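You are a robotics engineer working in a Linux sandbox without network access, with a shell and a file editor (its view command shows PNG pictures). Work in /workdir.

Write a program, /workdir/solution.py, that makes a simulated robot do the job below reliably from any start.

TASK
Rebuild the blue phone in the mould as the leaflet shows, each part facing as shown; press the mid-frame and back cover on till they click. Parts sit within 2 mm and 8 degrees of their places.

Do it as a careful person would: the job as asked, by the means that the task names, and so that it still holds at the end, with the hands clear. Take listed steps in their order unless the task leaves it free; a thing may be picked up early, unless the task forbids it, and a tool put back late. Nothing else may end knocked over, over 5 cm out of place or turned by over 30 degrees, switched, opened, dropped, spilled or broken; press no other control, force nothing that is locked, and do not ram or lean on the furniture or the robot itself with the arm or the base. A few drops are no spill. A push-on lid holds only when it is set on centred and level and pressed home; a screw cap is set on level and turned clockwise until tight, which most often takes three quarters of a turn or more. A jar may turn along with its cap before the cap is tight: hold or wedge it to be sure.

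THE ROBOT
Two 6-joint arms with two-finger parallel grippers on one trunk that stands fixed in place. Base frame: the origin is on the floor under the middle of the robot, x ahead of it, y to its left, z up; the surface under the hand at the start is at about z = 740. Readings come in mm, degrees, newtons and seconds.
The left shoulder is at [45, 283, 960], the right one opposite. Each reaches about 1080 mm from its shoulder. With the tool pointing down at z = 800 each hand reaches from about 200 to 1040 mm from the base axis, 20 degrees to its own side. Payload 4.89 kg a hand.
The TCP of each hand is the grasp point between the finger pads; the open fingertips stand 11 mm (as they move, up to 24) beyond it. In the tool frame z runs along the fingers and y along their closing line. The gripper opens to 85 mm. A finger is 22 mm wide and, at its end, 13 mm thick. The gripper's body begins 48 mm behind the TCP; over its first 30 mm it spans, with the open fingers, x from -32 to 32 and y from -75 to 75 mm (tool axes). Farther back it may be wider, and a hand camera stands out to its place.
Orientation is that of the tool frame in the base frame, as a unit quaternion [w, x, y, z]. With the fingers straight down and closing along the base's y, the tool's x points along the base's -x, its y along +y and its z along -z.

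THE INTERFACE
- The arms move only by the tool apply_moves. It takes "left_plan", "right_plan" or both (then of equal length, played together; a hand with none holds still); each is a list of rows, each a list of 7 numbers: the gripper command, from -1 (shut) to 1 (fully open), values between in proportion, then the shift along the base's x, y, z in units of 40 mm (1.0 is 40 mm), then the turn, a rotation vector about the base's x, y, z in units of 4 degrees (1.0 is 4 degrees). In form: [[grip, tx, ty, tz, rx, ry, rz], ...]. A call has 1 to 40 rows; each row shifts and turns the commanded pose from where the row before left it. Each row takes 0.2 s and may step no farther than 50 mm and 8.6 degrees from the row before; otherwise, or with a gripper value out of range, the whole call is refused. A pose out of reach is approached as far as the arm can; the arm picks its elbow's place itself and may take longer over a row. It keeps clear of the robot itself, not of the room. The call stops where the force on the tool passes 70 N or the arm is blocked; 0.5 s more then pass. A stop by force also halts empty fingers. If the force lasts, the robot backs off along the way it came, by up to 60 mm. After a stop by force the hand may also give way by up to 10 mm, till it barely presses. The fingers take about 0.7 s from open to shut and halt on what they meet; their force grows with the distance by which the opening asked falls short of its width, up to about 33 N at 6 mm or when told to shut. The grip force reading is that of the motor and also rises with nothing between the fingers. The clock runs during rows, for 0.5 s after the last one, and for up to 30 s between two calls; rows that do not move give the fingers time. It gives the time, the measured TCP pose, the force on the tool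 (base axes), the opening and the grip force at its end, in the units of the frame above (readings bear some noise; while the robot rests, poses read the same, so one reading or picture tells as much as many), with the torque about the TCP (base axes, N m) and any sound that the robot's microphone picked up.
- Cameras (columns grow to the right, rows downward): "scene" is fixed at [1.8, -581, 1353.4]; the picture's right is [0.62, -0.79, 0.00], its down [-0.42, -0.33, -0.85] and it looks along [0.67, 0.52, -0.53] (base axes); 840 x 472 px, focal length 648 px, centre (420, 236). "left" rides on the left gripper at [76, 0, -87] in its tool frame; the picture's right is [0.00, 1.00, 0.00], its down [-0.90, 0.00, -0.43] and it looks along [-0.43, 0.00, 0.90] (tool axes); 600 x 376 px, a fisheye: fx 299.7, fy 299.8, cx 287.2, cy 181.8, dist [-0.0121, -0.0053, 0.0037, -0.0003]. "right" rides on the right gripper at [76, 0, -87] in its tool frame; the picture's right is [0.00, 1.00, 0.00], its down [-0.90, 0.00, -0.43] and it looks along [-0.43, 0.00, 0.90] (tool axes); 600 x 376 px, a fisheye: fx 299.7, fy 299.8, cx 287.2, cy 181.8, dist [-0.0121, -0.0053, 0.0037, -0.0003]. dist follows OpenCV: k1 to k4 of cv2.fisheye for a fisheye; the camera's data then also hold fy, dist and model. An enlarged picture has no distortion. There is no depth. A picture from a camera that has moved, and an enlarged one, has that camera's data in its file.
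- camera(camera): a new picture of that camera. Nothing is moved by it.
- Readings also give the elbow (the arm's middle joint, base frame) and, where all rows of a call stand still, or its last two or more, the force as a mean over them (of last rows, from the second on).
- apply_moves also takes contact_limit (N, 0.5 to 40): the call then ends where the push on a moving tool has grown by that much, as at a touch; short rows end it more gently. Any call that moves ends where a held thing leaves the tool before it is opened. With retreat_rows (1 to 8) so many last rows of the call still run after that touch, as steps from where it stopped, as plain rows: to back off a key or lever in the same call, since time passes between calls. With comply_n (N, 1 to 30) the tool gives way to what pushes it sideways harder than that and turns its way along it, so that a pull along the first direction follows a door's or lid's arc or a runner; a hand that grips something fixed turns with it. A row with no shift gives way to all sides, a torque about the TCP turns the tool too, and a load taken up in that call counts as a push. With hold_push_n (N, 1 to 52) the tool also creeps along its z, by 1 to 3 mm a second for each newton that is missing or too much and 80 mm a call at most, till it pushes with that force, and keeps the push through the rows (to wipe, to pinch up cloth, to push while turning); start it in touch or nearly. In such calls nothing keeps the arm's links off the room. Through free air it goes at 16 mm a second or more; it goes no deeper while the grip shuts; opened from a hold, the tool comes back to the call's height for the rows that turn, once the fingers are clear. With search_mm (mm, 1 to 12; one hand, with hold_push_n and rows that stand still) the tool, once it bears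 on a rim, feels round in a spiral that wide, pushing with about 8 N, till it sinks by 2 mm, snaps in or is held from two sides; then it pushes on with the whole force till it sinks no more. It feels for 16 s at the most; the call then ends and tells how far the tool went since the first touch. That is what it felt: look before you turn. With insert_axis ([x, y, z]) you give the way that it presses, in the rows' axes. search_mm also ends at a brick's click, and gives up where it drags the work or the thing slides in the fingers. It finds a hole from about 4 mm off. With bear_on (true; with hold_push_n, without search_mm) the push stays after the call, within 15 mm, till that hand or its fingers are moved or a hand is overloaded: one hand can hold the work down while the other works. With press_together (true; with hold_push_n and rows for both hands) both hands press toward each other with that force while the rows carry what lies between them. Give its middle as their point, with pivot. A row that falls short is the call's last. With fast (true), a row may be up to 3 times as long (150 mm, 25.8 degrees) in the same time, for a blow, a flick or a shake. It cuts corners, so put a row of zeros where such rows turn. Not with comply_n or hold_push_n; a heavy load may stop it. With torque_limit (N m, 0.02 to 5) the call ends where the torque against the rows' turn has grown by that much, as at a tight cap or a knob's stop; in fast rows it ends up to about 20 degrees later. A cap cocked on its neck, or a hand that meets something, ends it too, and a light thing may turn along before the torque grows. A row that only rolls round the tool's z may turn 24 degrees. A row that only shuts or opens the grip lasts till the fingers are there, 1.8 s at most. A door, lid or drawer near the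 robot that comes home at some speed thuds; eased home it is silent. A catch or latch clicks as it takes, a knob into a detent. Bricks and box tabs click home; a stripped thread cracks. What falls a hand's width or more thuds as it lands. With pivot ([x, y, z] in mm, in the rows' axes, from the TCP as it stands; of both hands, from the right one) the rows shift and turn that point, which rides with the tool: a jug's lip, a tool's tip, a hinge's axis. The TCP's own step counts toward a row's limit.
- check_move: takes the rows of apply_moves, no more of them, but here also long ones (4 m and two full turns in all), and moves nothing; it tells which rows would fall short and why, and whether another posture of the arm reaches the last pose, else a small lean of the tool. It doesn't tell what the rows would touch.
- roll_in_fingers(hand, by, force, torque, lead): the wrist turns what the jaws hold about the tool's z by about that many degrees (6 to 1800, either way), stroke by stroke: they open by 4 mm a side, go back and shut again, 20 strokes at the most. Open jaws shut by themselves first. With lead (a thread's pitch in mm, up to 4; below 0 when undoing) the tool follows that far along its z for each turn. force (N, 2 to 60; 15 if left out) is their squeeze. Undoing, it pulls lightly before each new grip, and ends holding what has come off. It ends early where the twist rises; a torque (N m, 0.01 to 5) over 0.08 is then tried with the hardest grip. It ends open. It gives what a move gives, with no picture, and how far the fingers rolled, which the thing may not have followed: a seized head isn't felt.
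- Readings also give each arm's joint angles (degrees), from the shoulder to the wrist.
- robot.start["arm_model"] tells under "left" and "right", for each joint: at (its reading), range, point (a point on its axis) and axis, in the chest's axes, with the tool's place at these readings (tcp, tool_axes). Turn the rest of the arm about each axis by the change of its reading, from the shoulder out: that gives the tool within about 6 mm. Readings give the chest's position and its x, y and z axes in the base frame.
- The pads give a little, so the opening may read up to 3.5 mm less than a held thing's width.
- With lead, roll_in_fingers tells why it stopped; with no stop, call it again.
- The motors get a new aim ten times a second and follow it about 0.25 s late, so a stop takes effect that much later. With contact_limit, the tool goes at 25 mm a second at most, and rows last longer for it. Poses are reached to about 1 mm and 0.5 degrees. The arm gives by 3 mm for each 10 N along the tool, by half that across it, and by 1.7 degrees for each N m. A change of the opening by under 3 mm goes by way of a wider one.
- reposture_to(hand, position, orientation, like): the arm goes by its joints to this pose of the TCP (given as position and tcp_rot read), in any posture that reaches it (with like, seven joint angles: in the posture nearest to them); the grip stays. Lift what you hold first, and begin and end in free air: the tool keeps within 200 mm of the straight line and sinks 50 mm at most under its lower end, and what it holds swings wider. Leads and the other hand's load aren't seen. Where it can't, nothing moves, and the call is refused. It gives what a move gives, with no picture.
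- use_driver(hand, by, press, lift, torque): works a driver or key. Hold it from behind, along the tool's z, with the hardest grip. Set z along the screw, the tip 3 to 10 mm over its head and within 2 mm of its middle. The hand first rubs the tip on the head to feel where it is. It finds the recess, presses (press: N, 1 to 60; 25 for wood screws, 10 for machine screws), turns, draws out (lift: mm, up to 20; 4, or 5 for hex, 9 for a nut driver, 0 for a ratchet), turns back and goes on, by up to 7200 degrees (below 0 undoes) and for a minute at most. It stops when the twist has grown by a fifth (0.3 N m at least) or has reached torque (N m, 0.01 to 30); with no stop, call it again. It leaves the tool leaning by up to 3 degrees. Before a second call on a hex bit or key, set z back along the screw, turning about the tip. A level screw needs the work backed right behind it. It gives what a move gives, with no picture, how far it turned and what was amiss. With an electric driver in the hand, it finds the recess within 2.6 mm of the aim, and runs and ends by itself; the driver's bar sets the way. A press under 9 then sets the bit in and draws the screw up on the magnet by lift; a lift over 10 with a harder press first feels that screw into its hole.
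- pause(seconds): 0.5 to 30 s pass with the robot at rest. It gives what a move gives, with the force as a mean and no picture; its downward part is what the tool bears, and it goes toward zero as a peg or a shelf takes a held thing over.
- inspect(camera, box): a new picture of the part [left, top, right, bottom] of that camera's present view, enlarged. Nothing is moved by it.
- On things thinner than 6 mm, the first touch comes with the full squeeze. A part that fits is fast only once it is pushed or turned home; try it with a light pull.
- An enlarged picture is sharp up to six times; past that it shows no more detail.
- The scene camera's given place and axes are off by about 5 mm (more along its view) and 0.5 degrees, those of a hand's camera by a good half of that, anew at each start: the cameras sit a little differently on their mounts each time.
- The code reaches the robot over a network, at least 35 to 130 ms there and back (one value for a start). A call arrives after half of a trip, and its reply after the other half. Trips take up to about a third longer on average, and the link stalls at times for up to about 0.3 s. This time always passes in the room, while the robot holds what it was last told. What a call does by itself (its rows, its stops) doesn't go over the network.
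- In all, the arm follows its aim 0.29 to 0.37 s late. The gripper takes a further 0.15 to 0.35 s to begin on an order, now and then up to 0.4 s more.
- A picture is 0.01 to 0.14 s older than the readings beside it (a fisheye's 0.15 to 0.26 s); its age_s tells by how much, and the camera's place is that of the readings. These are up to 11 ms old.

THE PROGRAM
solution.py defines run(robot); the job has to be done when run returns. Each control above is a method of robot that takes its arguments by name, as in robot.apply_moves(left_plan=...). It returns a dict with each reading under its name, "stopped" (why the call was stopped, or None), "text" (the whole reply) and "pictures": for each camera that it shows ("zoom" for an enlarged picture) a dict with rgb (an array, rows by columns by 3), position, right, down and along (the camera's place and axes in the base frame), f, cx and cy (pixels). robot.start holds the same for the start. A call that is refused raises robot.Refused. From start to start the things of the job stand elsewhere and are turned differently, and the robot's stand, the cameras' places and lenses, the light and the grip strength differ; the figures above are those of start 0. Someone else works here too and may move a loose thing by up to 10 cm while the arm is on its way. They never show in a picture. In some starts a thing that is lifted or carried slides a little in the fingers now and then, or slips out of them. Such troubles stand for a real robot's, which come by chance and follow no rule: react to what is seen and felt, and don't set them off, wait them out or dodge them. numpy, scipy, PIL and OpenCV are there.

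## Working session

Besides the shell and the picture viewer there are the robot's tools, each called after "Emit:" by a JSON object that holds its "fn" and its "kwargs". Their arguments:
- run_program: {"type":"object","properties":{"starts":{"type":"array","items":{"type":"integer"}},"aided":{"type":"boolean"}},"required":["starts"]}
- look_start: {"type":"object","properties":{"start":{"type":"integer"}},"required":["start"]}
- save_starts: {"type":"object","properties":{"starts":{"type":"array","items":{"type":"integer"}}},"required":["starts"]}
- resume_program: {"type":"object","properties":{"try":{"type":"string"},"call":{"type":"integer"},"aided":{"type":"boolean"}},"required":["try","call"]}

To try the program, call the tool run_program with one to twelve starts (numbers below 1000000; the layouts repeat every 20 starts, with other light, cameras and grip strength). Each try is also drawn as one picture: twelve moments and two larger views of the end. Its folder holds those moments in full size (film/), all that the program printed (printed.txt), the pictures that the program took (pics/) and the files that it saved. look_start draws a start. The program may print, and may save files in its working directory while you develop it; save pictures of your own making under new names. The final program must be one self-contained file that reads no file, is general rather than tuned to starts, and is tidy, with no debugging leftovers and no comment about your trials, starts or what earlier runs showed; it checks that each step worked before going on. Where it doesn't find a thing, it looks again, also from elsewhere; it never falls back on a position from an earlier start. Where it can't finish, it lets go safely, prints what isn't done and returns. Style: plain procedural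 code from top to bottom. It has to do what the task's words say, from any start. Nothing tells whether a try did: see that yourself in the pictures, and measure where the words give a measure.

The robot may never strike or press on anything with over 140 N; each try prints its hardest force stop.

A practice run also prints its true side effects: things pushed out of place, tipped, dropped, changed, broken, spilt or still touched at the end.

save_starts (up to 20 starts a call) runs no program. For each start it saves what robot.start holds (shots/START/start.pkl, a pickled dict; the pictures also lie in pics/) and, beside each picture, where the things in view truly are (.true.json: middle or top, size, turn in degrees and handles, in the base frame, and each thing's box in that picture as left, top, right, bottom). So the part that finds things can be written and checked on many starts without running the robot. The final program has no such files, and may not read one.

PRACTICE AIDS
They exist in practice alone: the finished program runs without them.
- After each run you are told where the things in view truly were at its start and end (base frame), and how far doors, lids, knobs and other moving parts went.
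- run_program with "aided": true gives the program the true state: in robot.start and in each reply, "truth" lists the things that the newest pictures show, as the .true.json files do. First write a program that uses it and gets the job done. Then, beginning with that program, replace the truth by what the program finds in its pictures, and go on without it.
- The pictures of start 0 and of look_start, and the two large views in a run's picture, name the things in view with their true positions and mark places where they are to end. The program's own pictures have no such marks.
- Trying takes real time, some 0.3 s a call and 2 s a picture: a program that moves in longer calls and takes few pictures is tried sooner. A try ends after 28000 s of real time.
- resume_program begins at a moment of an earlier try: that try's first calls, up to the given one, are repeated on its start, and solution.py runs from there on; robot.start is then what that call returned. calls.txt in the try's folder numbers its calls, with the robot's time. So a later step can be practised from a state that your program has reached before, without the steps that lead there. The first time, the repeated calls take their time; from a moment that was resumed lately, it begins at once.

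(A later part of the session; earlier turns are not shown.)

```bash
cd /workdir && ls && wc -l src/* && cat src/a_geometry.py src/b_models.py
```

```text
cal.py
collect.py
data.py
dev.py
eng.py
exp1.py
exp2.py
exp3.py
exp_lib.py
fit_batt.pkl
fit_board.pkl
fit_cam.pkl
fit_cover.pkl
fit_ear.pkl
fit_frame.pkl
fit_jack.pkl
fit_mid.pkl
fit_motor.pkl
fit_port.pkl
fit_spk.pkl
init.pkl
lib0.py
m2.py
m3.py
m4.py
m5.py
m6.py
m7.py
m8.py
m9.py
m_mould.py
mont.py
mos.py
mould_fit.pkl
mould_fit2.pkl
mould_fit3.pkl
pics
runs
shots
solution.py
src
start0
t1.py
tail_log.py
v
  119 src/a_geometry.py
   81 src/b_models.py
  259 src/c_vision.py
  122 src/d_motion.py
  116 src/e_plan.py
  697 total
"""Rebuilds the blue phone in its mould.

Every thing is modelled as a few coloured prisms. The hand cameras find it by matching drawings of that model and
measure it by fitting the model's edges. Lengths are in mm, angles in degrees, poses are 4 x 4 matrices.
"""
from functools import lru_cache
from types import SimpleNamespace

import cv2
import numpy as np
from numpy.linalg import inv, norm
from scipy.ndimage import gaussian_filter1d
from scipy.optimize import least_squares
from scipy.spatial.transform import Rotation


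# ---------------------------------------------------------------- geometry

def pose(shift=(0, 0, 0), turn=(0, 0, 0)):
    matrix = np.eye(4)
    matrix[:3, :3] = Rotation.from_rotvec(turn, degrees=True).as_matrix()
    matrix[:3, 3] = shift
    return matrix


def pose_of(six):
    return pose(six[:3], six[3:])


def six_of(matrix):
    return np.r_[matrix[:3, 3], Rotation.from_matrix(matrix[:3, :3]).as_rotvec(degrees=True)]


def carry(matrix, points):
    return np.asarray(points, float) @ matrix[:3, :3].T + matrix[:3, 3]


def tilt_of(matrix):
    return np.degrees(np.arccos(np.clip(matrix[2, 2], -1, 1)))


def yaw_of(matrix):
    """Turn about z, read from the y axis so that it serves for parts and for a hand that points down."""
    return np.degrees(np.arctan2(-matrix[0, 1], matrix[1, 1]))


def wrap(angle, period=360):
    return (angle + period / 2) % period - period / 2


def swing(start, end):
    """The shortest turn that takes one direction to another."""
    axis = np.cross(start, end)
    angle = np.degrees(np.arctan2(norm(axis), np.dot(start, end)))
    return pose(turn=angle * (axis / norm(axis) if norm(axis) > 1e-9 else np.array([1., 0, 0])))


def rectangle(x, y, width, length, radius=0):
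    angles = np.radians([0, 45, 90] if radius else [45])
    corners = []
    for k, (sx, sy) in enumerate([(1, 1), (-1, 1), (-1, -1), (1, -1)]):
        centre = np.array([x + sx * (width / 2 - radius), y + sy * (length / 2 - radius)])
        corners.append(centre + radius * np.c_[np.cos(angles + k * np.pi / 2), np.sin(angles + k * np.pi / 2)])
    return np.vstack(corners)


def circle(x, y, diameter):
    angles = np.arange(16) * np.pi / 8
    return np.c_[x + diameter / 2 * np.cos(angles), y + diameter / 2 * np.sin(angles)]


def prism(outline, bottom, top, colour=(0, 0, 0), side=None, sharp=True):
    side = 0.6 * np.array(colour) if side is None else side
    return SimpleNamespace(outline=np.array(outline, float), bottom=bottom, top=top, colour=colour, side=side,
                           sharp=sharp)


def patch(outline, height, colour):
    return prism(outline, height, height + 0.03, colour, colour)


def solid(prisms, spacing=1.0):
    """Faces for casting rays, and sample points along the edges, of a body made of convex prisms."""
    faces, colours, first, points, tangents, corners = [], [], [], [], [], []
    for piece in prisms:
        sides = np.roll(piece.outline, -1, 0) - piece.outline
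        lengths = norm(sides, axis=1)
        outward = np.c_[sides[:, 1], -sides[:, 0]] / lengths[:, None]
        first.append(len(faces))
        faces += [(0, 0, 1, piece.top), (0, 0, -1, -piece.bottom)]
        faces += [(*normal, 0, normal @ corner) for normal, corner in zip(outward, piece.outline)]
        colours += [piece.colour] + [piece.side] * (len(sides) + 1)
        for height in [piece.top, piece.bottom] if piece.top - piece.bottom > 0.1 else [piece.top]:
            for corner, side, length in zip(piece.outline, sides, lengths):
                count = int(length / spacing + 0.7) * piece.sharp
                corners.append((*corner, height))
                points += [(*(corner + side * (i + 0.5) / count), height) for i in range(count)]
                tangents += [(*(side / length), 0)] * count
    faces, corners = np.array(faces, np.float32), np.array(corners)
    middle = (corners.min(0) + corners.max(0)) / 2
    return SimpleNamespace(prisms=prisms, faces=faces, colours=np.array(colours, np.float32), first=np.array(first),
                           owner=np.searchsorted(first, np.arange(len(faces)), 'right') - 1,
                           points=np.array(points), tangents=np.array(tangents), corners=corners, middle=middle,
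                           size=np.ptp(corners, axis=0), radius=norm(corners - middle, axis=1).max())


def cast(body, eye, rays):
    """How far each ray goes until it meets the body (inf for a miss), and the colour that it meets."""
    slope = rays.astype(np.float32) @ body.faces[:, :3].T
    slope[slope == 0] = 1e-9
    reach = (body.faces[:, 3] - body.faces[:, :3] @ eye.astype(np.float32)) / slope
    entry = np.where(slope < 0, reach, -np.inf)
    enters = np.maximum.reduceat(entry, body.first, axis=1)
    leaves = np.minimum.reduceat(np.where(slope > 0, reach, np.inf), body.first, axis=1)
    enters[(enters > leaves) | (enters < 0)] = np.inf
    face = np.where(body.owner == enters.argmin(1)[:, None], entry, -np.inf).argmax(1)
    return enters.min(1), body.colours[face]


# ---------------------------------------------------------------- the things
# Each part has its origin in the middle of its underside, x to the right and y toward the mould's arrow.

BLACK, GREY, STEEL, WHITE = (52, 52, 54), (85, 86, 90), (190, 191, 194), (215, 215, 215)
GOLD, COPPER, ORANGE, RED = (215, 185, 105), (195, 140, 100), (215, 100, 45), (195, 55, 50)
PAD, FLOOR, RIM = 6.9, 2.5, 4.07
WALLS = [(-25.8, -25.8, -56.8, 56.8), (25.8, 25.8, -56.8, 56.8), (-25.8, 25.8, -56.8, -56.8), (-25.8, 25.8, 56.8, 56.8),
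         (-25.8, 25.8, 41.8, 41.8), (-25.8, 25.8, 13.4, 13.4), (-25.8, 23, -38.6, -38.6), (-23, -23, -38.6, 13.4),
         (23, 23, -38.6, 13.4), (-14.8, -14.8, 41.8, 56.8), (-8.5, -8.5, 45.8, 56.8), (8.5, 8.5, 45.8, 56.8),
         (-8.5, 8.5, 45.8, 45.8), (11.8, 11.8, 42.8, 56.8), (11.8, 25.8, 42.8, 42.8), (-8.8, -8.8, -56.8, -38.6),
         (13.8, 13.8, -56.8, -38.6), (13.8, 25.8, -44.8, -44.8)]
CORNERS = [(1, 1), (-1, 1), (-1, -1), (1, -1)]

BODIES = {
    'mould': solid(
        [prism(rectangle(0, 0, 94, 170, 5), -9, 0, STEEL, sharp=False),
         prism(rectangle(0, 0, 46, 112, 3.3), 0, PAD, ORANGE), patch([(10.92, 68.07), (0, 81.9), (-10.92, 68.07)], 0, RED)]
        + [prism(arm, bottom, top, BLACK, BLACK) for sx, sy in CORNERS
           for thick, bottom, top in ((4.92, 0, 7.5), (2.63, 7.5, 9.2))
           for arm in (rectangle(30.9 * sx, (53.7 + thick / 4) * sy, thick, 16.4 + thick / 2),
                       rectangle((22.7 + thick / 4) * sx, 61.9 * sy, 16.4 + thick / 2, thick))], 3),
    'screen frame': solid(
        [prism(rectangle(0, 0, 56, 118, 4.7), 0, FLOOR, STEEL, BLACK), patch(rectangle(0, -12, 30, 34), FLOOR, GREY),
         patch(rectangle(8, 24, 12, 16), FLOOR, (230, 150, 75))]
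        + [prism(rectangle((x0 + x1) / 2, (y0 + y1) / 2, x1 - x0 + 1.1, y1 - y0 + 1.1), FLOOR, RIM, BLACK, BLACK)
           for x0, x1, y0, y1 in WALLS], 3),
    'logic board': solid(
        [prism(rectangle(0, 0, 49.6, 26.4, 1), 0, 0.9, (30, 70, 135)),
         prism(rectangle(-11.57, 0.14, 21.5, 20.6), 0.9, 3.9, STEEL),
         prism(rectangle(14.48, 5.17, 14.9, 11.9), 0.9, 3.5, COPPER),
         prism(rectangle(14.49, -8.39, 12.1, 5.1), 0.9, 3.3, GOLD, BLACK)], 1.5),
    'camera': solid(
        [prism(rectangle(0, 0, 11.8, 11.8, 0.8), 0, 3.6, GREY, GREY), prism(circle(0, 0, 7.2), 3.6, 5.2, GREY, BLACK),
         patch(circle(0, 0, 5.6), 5.2, (30, 30, 32)), patch(circle(0, 0, 2.2), 5.23, (45, 52, 95))], 0.6),
    'earpiece': solid(
        [prism(rectangle(0, 0, 14.67, 8.63, 1.3), 0, 4, STEEL), patch(rectangle(0, 0, 10, 4, 1.8), 4, BLACK)], 0.6),
    'jack': solid(
        [prism(rectangle(0, -1.55, 8.9, 9.85, 0.5), 0, 4.2, BLACK), prism(rectangle(0, 4.9, 9, 3.1), 0, 1, BLACK),
         prism(rectangle(0, 4.9, 3.4, 3.1), 1, 3.8, (140, 140, 140))]
        + [patch(rectangle(x, -4.08, 1.84, 4.02), 4.2, GOLD) for x in (-2.8, 0, 2.8)], 0.6),
    'motor': solid([prism(circle(0, 0, 9.67), 0, 3.5, (215, 175, 75)), patch(circle(0, 0, 7.25), 3.5, RED)], 0.6),
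    'port board': solid(
        [prism(rectangle(0, 0, 20.6, 16.2, 0.8), 0, 0.9, (45, 135, 60)),
         prism(rectangle(0, -4.42, 8.57, 7.02), 0.9, 3.73, STEEL),
         prism(rectangle(0, 5.39, 11.03, 3.03), 0.9, 2.54, GOLD, BLACK)], 0.7),
    'speaker': solid(
        [prism(rectangle(0, 0, 14.64, 15.86, 1.3), 0, 4.4, BLACK), patch(circle(0, 0, 11.2), 4.4, WHITE),
         patch(circle(0, 0, 6.4), 4.43, (88, 92, 102))], 0.7),
    'battery': solid(
        [prism(rectangle(0, 0, 43.65, 49.45, 1), 0, 4.2, (62, 62, 64)),
         patch(rectangle(0, 21.2, 43.1, 7.04), 4.2, (215, 175, 35)),
         patch(rectangle(13.08, 22.18, 9, 3.47), 4.23, COPPER),
         patch(rectangle(-6.29, -16.57, 21.84, 8.41), 4.2, (170, 170, 170))], 1.5),
    'mid-frame': solid(
        [prism(rectangle(0, 0, 56, 118, 4.1), 0, 5.85, (62, 62, 62)),
         patch(rectangle(-0.19, -4.49, 44.2, 85.3, 1.5), 5.85, STEEL),
         patch(rectangle(-4.69, 41.58, 25.2, 9.1, 1.5), 5.85, STEEL),
         patch(rectangle(11.81, 27.03, 11.85, 13.87, 1), 5.88, GREY),
         patch(rectangle(-4.17, 14, 10.78, 8.79), 5.88, BLACK)], 3),
    'back cover': solid(
        [prism(rectangle(0, 0, 58.4, 119.6, 5), 0, 8.4, (55, 68, 160)),
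         patch(rectangle(18.13, 49.03, 15, 15, 3), 8.4, BLACK), patch(circle(5.44, 51.73, 4.1), 8.4, (225, 222, 195)),
         patch(circle(18.3, 49.2, 9.2), 8.43, GREY), patch(circle(18.3, 49.2, 7), 8.46, (35, 35, 38))], 2),
}

# What is fixed to the bench, in the mould's axes: x, y, width, length and top. The mould's plate is at height 0.
TABLE, BENCH_EDGE, LEAFLET_FOOT = -9, -182, 178
FIXTURES = [(0, 0, 98, 170, 0), (-168, 5.5, 178, 296, -6), (169, 5.5, 178, 217, -6),
            (-122.5, 123.5, 63, 7, 2), (-122.5, 39.3, 64.5, 7, 2), (-213.4, -26.1, 60, 7, 2), (-122.5, -28.4, 45, 7, 2),
            (-213.4, -110.2, 60, 7, 2), (-122.5, -107.8, 45, 7, 2), (-213.5, 77.2, 32, 38, 2), (135.5, 70.6, 38, 20, 2),
            (215.2, 70.6, 9, 9, 2), (112.2, 5.2, 7, 10, 2), (168, 5.2, 11, 7, 2), (224.2, 5.2, 7, 7, 2),
            (130.2, -60, 15, 12, 2), (200, -60, 12, 13, 2), (440, -79, 120, 122, 67), (-450, 80, 124, 150, 25)]

# The leaflet: where each part goes on the screen frame, in order.
SEATS = {'logic board': (0, 27.6, FLOOR), 'camera': (18.8, 49.8, FLOOR), 'earpiece': (0, 51.3, FLOOR),
         'jack': (-20.3, 49.3, FLOOR), 'motor': (19.8, -50.8, FLOOR), 'port board': (2.5, -47.7, FLOOR),
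         'speaker': (-17.3, -47.7, FLOOR), 'battery': (0, -12.6, FLOOR), 'mid-frame': (0, 0, 2.5),
         'back cover': (0, 0, 2.5)}
SYMMETRY = {'camera': 90, 'earpiece': 180, 'speaker': 180, 'motor': 15}
```

```bash
cd /workdir && cat src/c_vision.py src/d_motion.py
```

```text
# ---------------------------------------------------------------- vision
# A view is a picture without distortion: rgb, f, centre and the pose of the camera.

PLAY = 0.6
TILE = 32
SPINS = np.arange(0, 360, 10)
AZIMUTHS = {0: 1, 15: 6, 30: 12, 45: 16, 60: 20, 75: 22, 90: 24, 110: 16, 130: 14, 150: 8, 180: 1}
ASPECTS = [pose(turn=(180, 0, 0)) @ pose(turn=(lean * np.cos(a), lean * np.sin(a), 0))
           for lean, count in AZIMUTHS.items() for a in np.arange(count) * 2 * np.pi / count]
TURNS = np.array([[(pose(turn=(0, 0, spin)) @ aspect)[:3, :3] for spin in SPINS] for aspect in ASPECTS])


def pixels(view, points):
    """Pixels of points that are given in the camera's axes."""
    return view.centre + view.f * points[..., :2] / points[..., 2:]


def sample(image, spots):
    spots = spots.astype(np.float32)
    return cv2.remap(image, spots[..., 0], spots[..., 1], cv2.INTER_LINEAR, borderMode=cv2.BORDER_REPLICATE)


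def in_picture(view, spots, border=2):
    return ((spots > border) & (spots < np.array(view.rgb.shape[1::-1]) - 1 - border)).all(-1)


def grid_rays(count, pitch):
    steps = (np.arange(count) - (count - 1) / 2) * pitch
    return np.dstack([*np.meshgrid(steps, steps), np.ones((count, count))])


def tones(rgb):
    """Brightness and two hues, each of which hardly depends on the exposure but for an offset."""
    red, green, blue = np.moveaxis(rgb, -1, 0)
    total = red + green + blue + 40
    return np.stack([np.log(total), 2.2 * (red - blue) / total, 2.2 * (2 * green - red - blue) / total], -1)


def edge_field(tone):
    """Edge directions as doubled angles, so that it doesn't matter which side is the brighter."""
    down, across = np.gradient(tone, axis=(-3, -2))
    xx, yy, xy = (across ** 2).sum(-1), (down ** 2).sum(-1), (across * down).sum(-1)
    return np.stack([xx - yy, 2 * xy], -1) / (xx + yy + 0.012)[..., None]


def pixel_size(body):
    return 2 * body.radius / (TILE - 4)


@lru_cache(maxsize=None)
def drawing(name, aspect):
    """The body seen from one aspect, at twice the size of a tile; the fourth channel is its cover."""
    body, distance = BODIES[name], 280.0
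    eye = inv(pose((0, 0, distance)) @ ASPECTS[aspect] @ pose(-body.middle))
    rays = grid_rays(2 * TILE, pixel_size(body) / 2 / distance).reshape(-1, 3)
    depth, colour = cast(body, eye[:3, 3], rays @ eye[:3, :3].T)
    return (np.c_[colour, np.ones(len(rays))] * np.isfinite(depth)[:, None]).reshape(2 * TILE, -1, 4).astype(np.float32)


def templates(name, chosen):
    tiles = []
    for aspect, spin in chosen:
        turn = cv2.getRotationMatrix2D((TILE - 0.5, TILE - 0.5), -float(SPINS[spin]), 1)
        turned = cv2.warpAffine(drawing(name, aspect), turn, (2 * TILE, 2 * TILE))
        tiles.append(cv2.GaussianBlur(cv2.resize(turned, (TILE, TILE), interpolation=cv2.INTER_AREA), (3, 3), 0.6))
    tiles = np.array(tiles)
    cover = tiles[..., 3:]
    tone = tones(tiles[..., :3] + (1 - cover) * np.float32([150, 110, 150]))
    edges = edge_field(tone).reshape(len(tiles), -1)
    mask = (cover > 0.8).reshape(len(tiles), -1).astype(np.float32)
    mask /= np.maximum(mask.sum(1, keepdims=True), 1)
    tone = tone.reshape(len(tiles), -1, 3)
    mean = np.einsum('kp,kpc->kc', mask, tone)
    tone = tone - mean[:, None]
    return SimpleNamespace(mask=mask, mean=mean, tone=(tone * mask[..., None]).reshape(len(tiles), -1),
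                           spread=np.einsum('kp,kpc->k', mask, tone ** 2),
                           edges=edges / (edges ** 2).sum(1, keepdims=True))


def likeness(tone, edges, places, drawn):
    """How well each template matches the picture with its corner at each place."""
    windows = np.lib.stride_tricks.sliding_window_view
    scores = []
    for start in range(0, len(places), 1500):
        rows, columns = places[start:start + 1500].T
        seen = windows(tone, (TILE, TILE, 3))[rows, columns].reshape(len(rows), -1, 3)
        mean = np.stack([np.ascontiguousarray(seen[..., c]) @ drawn.mask.T for c in range(3)], -1)
        spread = (seen ** 2).sum(-1) @ drawn.mask.T - (mean ** 2).sum(-1)
        pattern = 2 * (seen.reshape(len(rows), -1) @ drawn.tone.T) / (spread + drawn.spread + 0.02)
        outline = windows(edges, (TILE, TILE, 2))[rows, columns].reshape(len(rows), -1) @ drawn.edges.T
        off = ((mean - drawn.mean) ** 2 * np.float32([0.5, 2, 2])).sum(-1)
        scores.append(0.5 * pattern + 0.6 * outline - 0.6 * off / (1 + off))
    return np.vstack(scores)


def search(view, name, point, radius, lean, count):
    """The likeliest poses, with their scores, of a thing within radius of point and tilted by up to lean."""
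    body = BODIES[name]
    toward = carry(inv(view.camera), point)
    distance, gaze = norm(toward), swing([0, 0, 1], toward)
    pitch = pixel_size(body) / distance
    span = 2 * int(radius / pixel_size(body)) + TILE + 2
    rays = grid_rays(span, pitch)
    spots = pixels(view, carry(gaze, rays))
    tone = tones(sample(cv2.GaussianBlur(view.rgb, (0, 0), 0.65 * pitch * view.f), spots))
    edges = edge_field(tone)
    gaze = view.camera @ gaze
    chosen = np.argwhere(TURNS[..., 2] @ gaze[2, :3] >= np.cos(np.radians(lean)))
    inner = (slice(TILE // 2, 1 - TILE // 2),) * 2
    busy = cv2.blur(norm(edges, axis=-1), (TILE * 3 // 4,) * 2)[inner] > 0.12
    places = np.argwhere(busy & in_picture(view, spots)[inner])
    if not len(places):
        return []
    if len(places) > 1500:
        places = places[places.sum(1) % 2 == 0]
        upright = chosen[np.argsort(-TURNS[tuple(chosen.T)][:, :, 2] @ gaze[2, :3])]
        rough = likeness(tone, edges, places, templates(name, np.r_[upright[:40], upright[40::len(upright) // 20]]))
        places = places[np.argsort(-rough.max(1))[:500]]
    scores = likeness(tone, edges, places, templates(name, chosen))
    found = []
    for _ in range(count):
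        place, k = np.unravel_index(scores.argmax(), scores.shape)
        ray = gaze[:3, :3] @ rays[tuple(places[place] + TILE // 2)]
        ray -= gaze[:3, :2].sum(1) * pitch / 2
        guess = pose(gaze[:3, 3] + ray * (point[2] - gaze[2, 3]) / ray[2])
        guess[:3, :3] = gaze[:3, :3] @ TURNS[tuple(chosen[k])]
        found.append((scores[place, k], guess @ pose(-body.middle)))
        alike = (TURNS[tuple(chosen.T)] * TURNS[tuple(chosen[k])]).sum((1, 2)) > 1 + 2 * np.cos(np.radians(25))
        scores[np.ix_(norm(places - places[place], axis=1) < TILE / 4, alike | (radius > 60))] = -9
    return found


def hidden(points, blockers):
    """Which points, in the camera's axes, lie behind one of the blockers, which are bodies with their poses there."""
    behind = np.zeros(len(points), bool)
    for body, place in blockers:
        eye = inv(place)
        behind |= cast(body, eye[:3, 3], points @ eye[:3, :3].T)[0] < 0.999
    return behind


def visible_edges(body, seen, blockers):
    """The edge points that show from the camera, with the step in colour across each (zero on the outline)."""
    eye = inv(seen)[:3, 3]
    rays = body.points - eye
    distance = norm(rays, axis=1)
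    rays /= distance[:, None]
    across = np.cross(rays, body.tangents)
    across /= norm(across, axis=1)[:, None] + 1e-9
    (depth_a, colour_a), (depth_b, colour_b) = (cast(body, eye, rays + side * across / distance[:, None])
                                                for side in (0.12, -0.12))
    outline = np.isinf(depth_a) != np.isinf(depth_b)
    step = np.where(outline[:, None], 0, colour_a - colour_b)
    shows = (np.minimum(depth_a, depth_b) > distance - 1) & (outline | (norm(step, axis=1) > 12))
    shows &= ~hidden(carry(seen, body.points), blockers)
    return body.points[shows], across[shows], step[shows] / (norm(step[shows], axis=1)[:, None] + 1e-9)


def match_edges(view, seen, edges, reach):
    """Looks within reach of each model edge for one in the picture; gives their offsets, weights and derivatives."""
    points, across, step = edges
    if not len(points):
        return np.zeros(0), np.zeros(0), np.zeros((0, 6))
    local = carry(seen, points)
    spots = pixels(view, local)
    normals = pixels(view, carry(seen, points + 0.01 * across)) - spots
    normals /= norm(normals, axis=1)[:, None] + 1e-12
    scale = view.f / local[:, 2]
    limit = max(2.0, reach * scale.mean())
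    pitch = max(0.5, limit / 14)
    steps = np.arange(-20, 21) * pitch
    profile = sample(view.smooth, spots[:, None] + steps[:, None] * normals[:, None])
    slope = 3 * gaussian_filter1d(profile, 1.5, axis=1, order=1)
    strength = np.where(step.any(1)[:, None], np.einsum('nsc,nc->ns', slope, step), 0.7 * norm(slope, axis=2))
    middle = strength[:, 1:-1]
    peaks = np.sqrt(np.maximum(middle, 0)) * (middle >= strength[:, :-2]) * (middle > strength[:, 2:])
    peaks *= (abs(steps[1:-1]) <= limit) * np.exp(-0.5 * (steps[1:-1] / limit) ** 2)
    rows, best = np.arange(len(points)), peaks.argmax(1)
    before, top, after = (strength[rows, best + k] for k in range(3))
    offsets = (steps[best + 1] + pitch * np.clip(0.5 * (before - after) / (before - 2 * top + after - 1e-9), -1, 1))
    weights = np.clip((peaks[rows, best] ** 2 - 2) / 12, 0, 1)
    push = np.c_[normals, -(normals * local[:, :2]).sum(1) / local[:, 2]] @ seen[:3, :3]
    inside = in_picture(view, spots, 4)
    return (offsets / scale)[inside], weights[inside], np.c_[push, np.radians(np.cross(points, push))][inside]


def fit(views, name, guess, doubt, reach, blockers=()):
    """Fits a thing's edges to some views, from a guessed pose with the covariance doubt (in the thing's axes).

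    The pose holds for the last view's camera; the others may be off by the arm's play. Also gives the covariance,
    the share of the visible edges that the pictures bear out (support) and how well the colours match.
    """
    body, place, size = BODIES[name], guess, 3 + 3 * len(views)
    blocked = [[(other, inv(view.camera) @ at) for other, at in [*blockers, *view.fingers]] for view in views]
    belief = np.eye(size) / PLAY ** 2
    belief[:6, :6] = inv(doubt)
    information, shifts, supports, edges = belief, np.zeros((len(views), 3)), np.zeros(len(views)), {}
    for stage in range(9):
        rows = []
        for i, view in enumerate(views):
            seen = inv(view.camera) @ place @ pose(shifts[i])
            fine = max(0.25, 2 * seen[2, 3] / view.f)
            width = fine * max(1, reach / fine) ** max(0, 1 - stage / 6)
            if stage % 3 == 0:
                edges[i] = visible_edges(body, seen, blocked[i])
            offsets, weights, slopes = match_edges(view, seen, edges[i], width)
            supports[i] = weights @ np.exp(-0.5 * (offsets / (0.6 * fine)) ** 2) / max(len(offsets), 12)
            slopes = np.hstack([slopes] + [slopes[:, :3] * (i == k) for k in range(len(views) - 1)])
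            rows.append(np.c_[offsets / width, weights * 40 / max(40, len(offsets)), slopes / width])
        rows = np.vstack(rows)
        offsets, weights, slopes = rows[:, 0], rows[:, 1], rows[:, 2:]
        pull = belief @ np.r_[six_of(inv(place) @ guess), -shifts[:-1].ravel()]
        change = np.zeros(size)
        for _ in range(3):
            trust = 25 * weights / (1 + ((offsets - slopes @ change) / 0.3) ** 2)
            information = slopes.T @ (trust[:, None] * slopes) + belief
            change = np.linalg.solve(information, slopes.T @ (trust * offsets) + pull)
        place = place @ pose_of(change[:6])
        shifts[:-1] += change[6:].reshape(-1, 3)
    colours = [colour_match(view, body, inv(view.camera) @ place @ pose(shift), others)
               for view, shift, others in zip(views, shifts, blocked)]
    return SimpleNamespace(pose=place, doubt=inv(information)[:6, :6], support=supports.mean(), colour=np.mean(colours))


def colour_match(view, body, seen, blockers):
    """How well the body's colours match the picture where it should show, from about 0 to 1."""
    toward = carry(seen, body.middle)
    rays = carry(swing([0, 0, 1], toward), grid_rays(48, body.radius / 23 / norm(toward)).reshape(-1, 3))
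    eye = inv(seen)
    depth, colour = cast(body, eye[:3, 3], rays @ eye[:3, :3].T)
    shows = np.isfinite(depth) & in_picture(view, pixels(view, rays))
    shows[shows] = ~hidden(rays[shows] * depth[shows, None], blockers)
    if shows.sum() < 20:
        return 0.0
    expected, found = tones(colour[shows]), tones(sample(view.smooth, pixels(view, rays[shows])[None])[0])
    off = ((expected.mean(0) - found.mean(0)) ** 2 @ [0.5, 2, 2])
    expected, found = expected - expected.mean(0), found - found.mean(0)
    pattern = (2 * (expected * found).sum(1).mean() + 0.03) / ((expected ** 2 + found ** 2).sum(1).mean() + 0.03)
    return pattern - off / (1 + off)


def spread(shift, turn):
    return np.diag(np.r_[np.broadcast_to(shift, 3), np.broadcast_to(turn, 3)] ** 2.0)


def merit(result):
    return result.support + result.colour


def recognise(views, name, point, radius, lean, blockers=()):
    """The best fit of a thing near a point, or None where nothing of the kind shows."""
    fits = []
    for view in views:
        for _, guess in search(view, name, point, radius, lean, 6 // len(views)):
            rough = fit([view], name, guess, spread(6, 12), 1.3 * pixel_size(BODIES[name]), blockers)
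            fits.append(fit(views, name, rough.pose, spread(4, 10), 1.5, blockers))
    return max(fits, key=merit, default=None)


# ---------------------------------------------------------------- the hands
# A hand's aim is the pose that it was last sent to, which is closer to the truth than a single reading.

DOWN = pose(turn=(0, 180, 0))
WRIST_RANGE = 165
world = SimpleNamespace(robot=None, reply=None, hands={}, mould=None, parts={})


class Trouble(Exception):
    """A step can't be finished."""


def reading(side):
    w, x, y, z = world.reply[side + '_tcp_rot']
    return pose(world.reply[side + '_position'], Rotation.from_quat([x, y, z, w]).as_rotvec(degrees=True))


def new_hand(side):
    lens = world.reply['pictures'][side]
    axes = Rotation.from_matrix(np.c_[lens['right'], lens['down'], lens['along']]).as_rotvec(degrees=True)
    opening = world.reply[side + '_opening']
    return SimpleNamespace(side=side, sign=1 if side == 'left' else -1, aim=reading(side), asked=min(opening, 85),
                           opening=opening, lens=lens, mount=inv(reading(side)) @ pose(lens['position'], axes))


def tip_length(opening):
    """How far the fingertips stand beyond the TCP."""
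    return np.sqrt(57.15 ** 2 - (opening / 2 - 5.4) ** 2) - 32.5


def upright(position, yaw):
    return pose(position, (0, 0, yaw)) @ DOWN


def easy_yaw(hand, position):
    """The yaw at which the wrist is in the middle of its range."""
    x, y = position[0] - 60, position[1] - 420 * hand.sign
    return np.degrees(np.arctan2(y, x) + hand.sign * np.arcsin(min(1, 127 / np.hypot(x, y))))


def wrist_turn(hand, tool):
    return wrap(yaw_of(tool) - easy_yaw(hand, tool[:3, 3]))


def rows_between(hand, start, end, stride):
    """Rows along a straight line, turning the way that keeps the wrist within its range."""
    yaws = [easy_yaw(hand, tool[:3, 3]) + wrist_turn(hand, tool) for tool in (start, end)]
    leans = [six_of(pose(turn=(0, 0, -yaw)) @ tool @ DOWN)[3:] for yaw, tool in zip(yaws, (start, end))]
    shift = end[:3, 3] - start[:3, 3]
    count = int(max(norm(shift) / stride, (abs(yaws[1] - yaws[0]) + norm(leans[1] - leans[0])) / 8)) + 1
    turns = [pose(turn=(0, 0, yaw)) @ pose(turn=lean)
             for yaw, lean in zip(np.linspace(*yaws, count + 1), np.linspace(*leans, count + 1))]
    return [[*shift / count / 40, *six_of(after @ inv(before))[3:] / 4] for before, after in zip(turns, turns[1:])]


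def play(hand, rows, **options):
    """Runs rows with the present grip, and gives the reason if they were stopped."""
    grip = np.clip(hand.asked / 42.5 - 1, -1, 1)
    for first in range(0, len(rows), 40):
        plan = [[float(grip), *map(float, row)] for row in rows[first:first + 40]]
        world.reply = world.robot.apply_moves(**{hand.side + '_plan': plan}, **options)
        if world.reply['stopped']:
            break
    hand.opening = world.reply[hand.side + '_opening']
    return world.reply['stopped']


def move(hand, *poses, stride=45, rest=1, **options):
    """Goes through the poses in turn, and gives the reason if it was stopped on the way."""
    rows = [row for start, end in zip([hand.aim, *poses], poses) for row in rows_between(hand, start, end, stride)]
    stopped = play(hand, rows + [[0] * 6] * rest, **options)
    error = six_of(inv(poses[-1]) @ reading(hand.side))
    astray = stopped or norm(error[:3]) > 4 or norm(error[3:]) > 1.5
    hand.aim = reading(hand.side) if astray else poses[-1] @ pose_of(0.15 * error)
    return stopped


def set_opening(hand, opening):
    hand.asked = opening
    play(hand, [[0] * 6] * 3)


def touch(hand, depth, force=3, stride=1.0):
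    """Goes along the fingers until something is met, and tells whether it was."""
    start = hand.aim
    if not move(hand, start @ pose((0, 0, depth)), stride=stride, rest=2, contact_limit=force):
        return False
    hand.aim = start @ pose((0, 0, (inv(start) @ hand.aim)[2, 3]))
    return True


def finger_bodies(hand):
    """The fingers as they hide things from the camera, with some margin."""
    shape = [(-0.15, -0.3), (8.5, -0.3), (18, 14), (42, 65), (-0.15, 65)]
    finger = solid([prism(shape, -12, 12)], 100)
    lying = np.array([[0, 0, -1, 0], [1, 0, 0, hand.opening / 2], [0, -1, 0, tip_length(hand.opening)], [0, 0, 0, 1]])
    return [(finger, hand.aim @ pose(turn=(0, 0, half)) @ lying) for half in (0, 180)]


def look(hand, point, radius):
    """An enlarged view of what lies within radius of a point."""
    camera, lens = hand.aim @ hand.mount, hand.lens
    toward = carry(inv(camera), point)
    matrix = np.array([[lens['f'], 0, lens['cx']], [0, lens['fy'], lens['cy']], [0, 0, 1]])
    centre = cv2.fisheye.projectPoints(toward.reshape(1, 1, 3), np.zeros(3), np.zeros(3), matrix,
                                       np.array(lens['dist'], float))[0].ravel()
    size = np.array(lens['rgb'].shape[1::-1])
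    half = int(np.clip(lens['f'] * np.arctan(radius / norm(toward)), 48, size[1] / 2))
    u, v = np.clip(centre, half, size - half).astype(int).tolist()
    zoom = world.robot.inspect(camera=hand.side, box=[u - half, v - half, u + half, v + half])['pictures']['zoom']
    rgb = zoom['rgb'].astype(np.float32)
    return SimpleNamespace(rgb=rgb, smooth=cv2.GaussianBlur(rgb, (0, 0), 0.8), f=zoom['f'], camera=camera,
                           centre=np.array([zoom['cx'], zoom['cy']]) - 0.5, fingers=finger_bodies(hand))


def viewpoint(hand, point, yaw, distance, slant):
    """The pose of the hand, pointing down, whose camera sees a point at this distance and slant."""
    tool = upright(point, yaw)
    camera = distance * np.array([np.sin(np.radians(slant)), 0, -np.cos(np.radians(slant))])
    return tool @ pose(camera - hand.mount[:3, 3])
```

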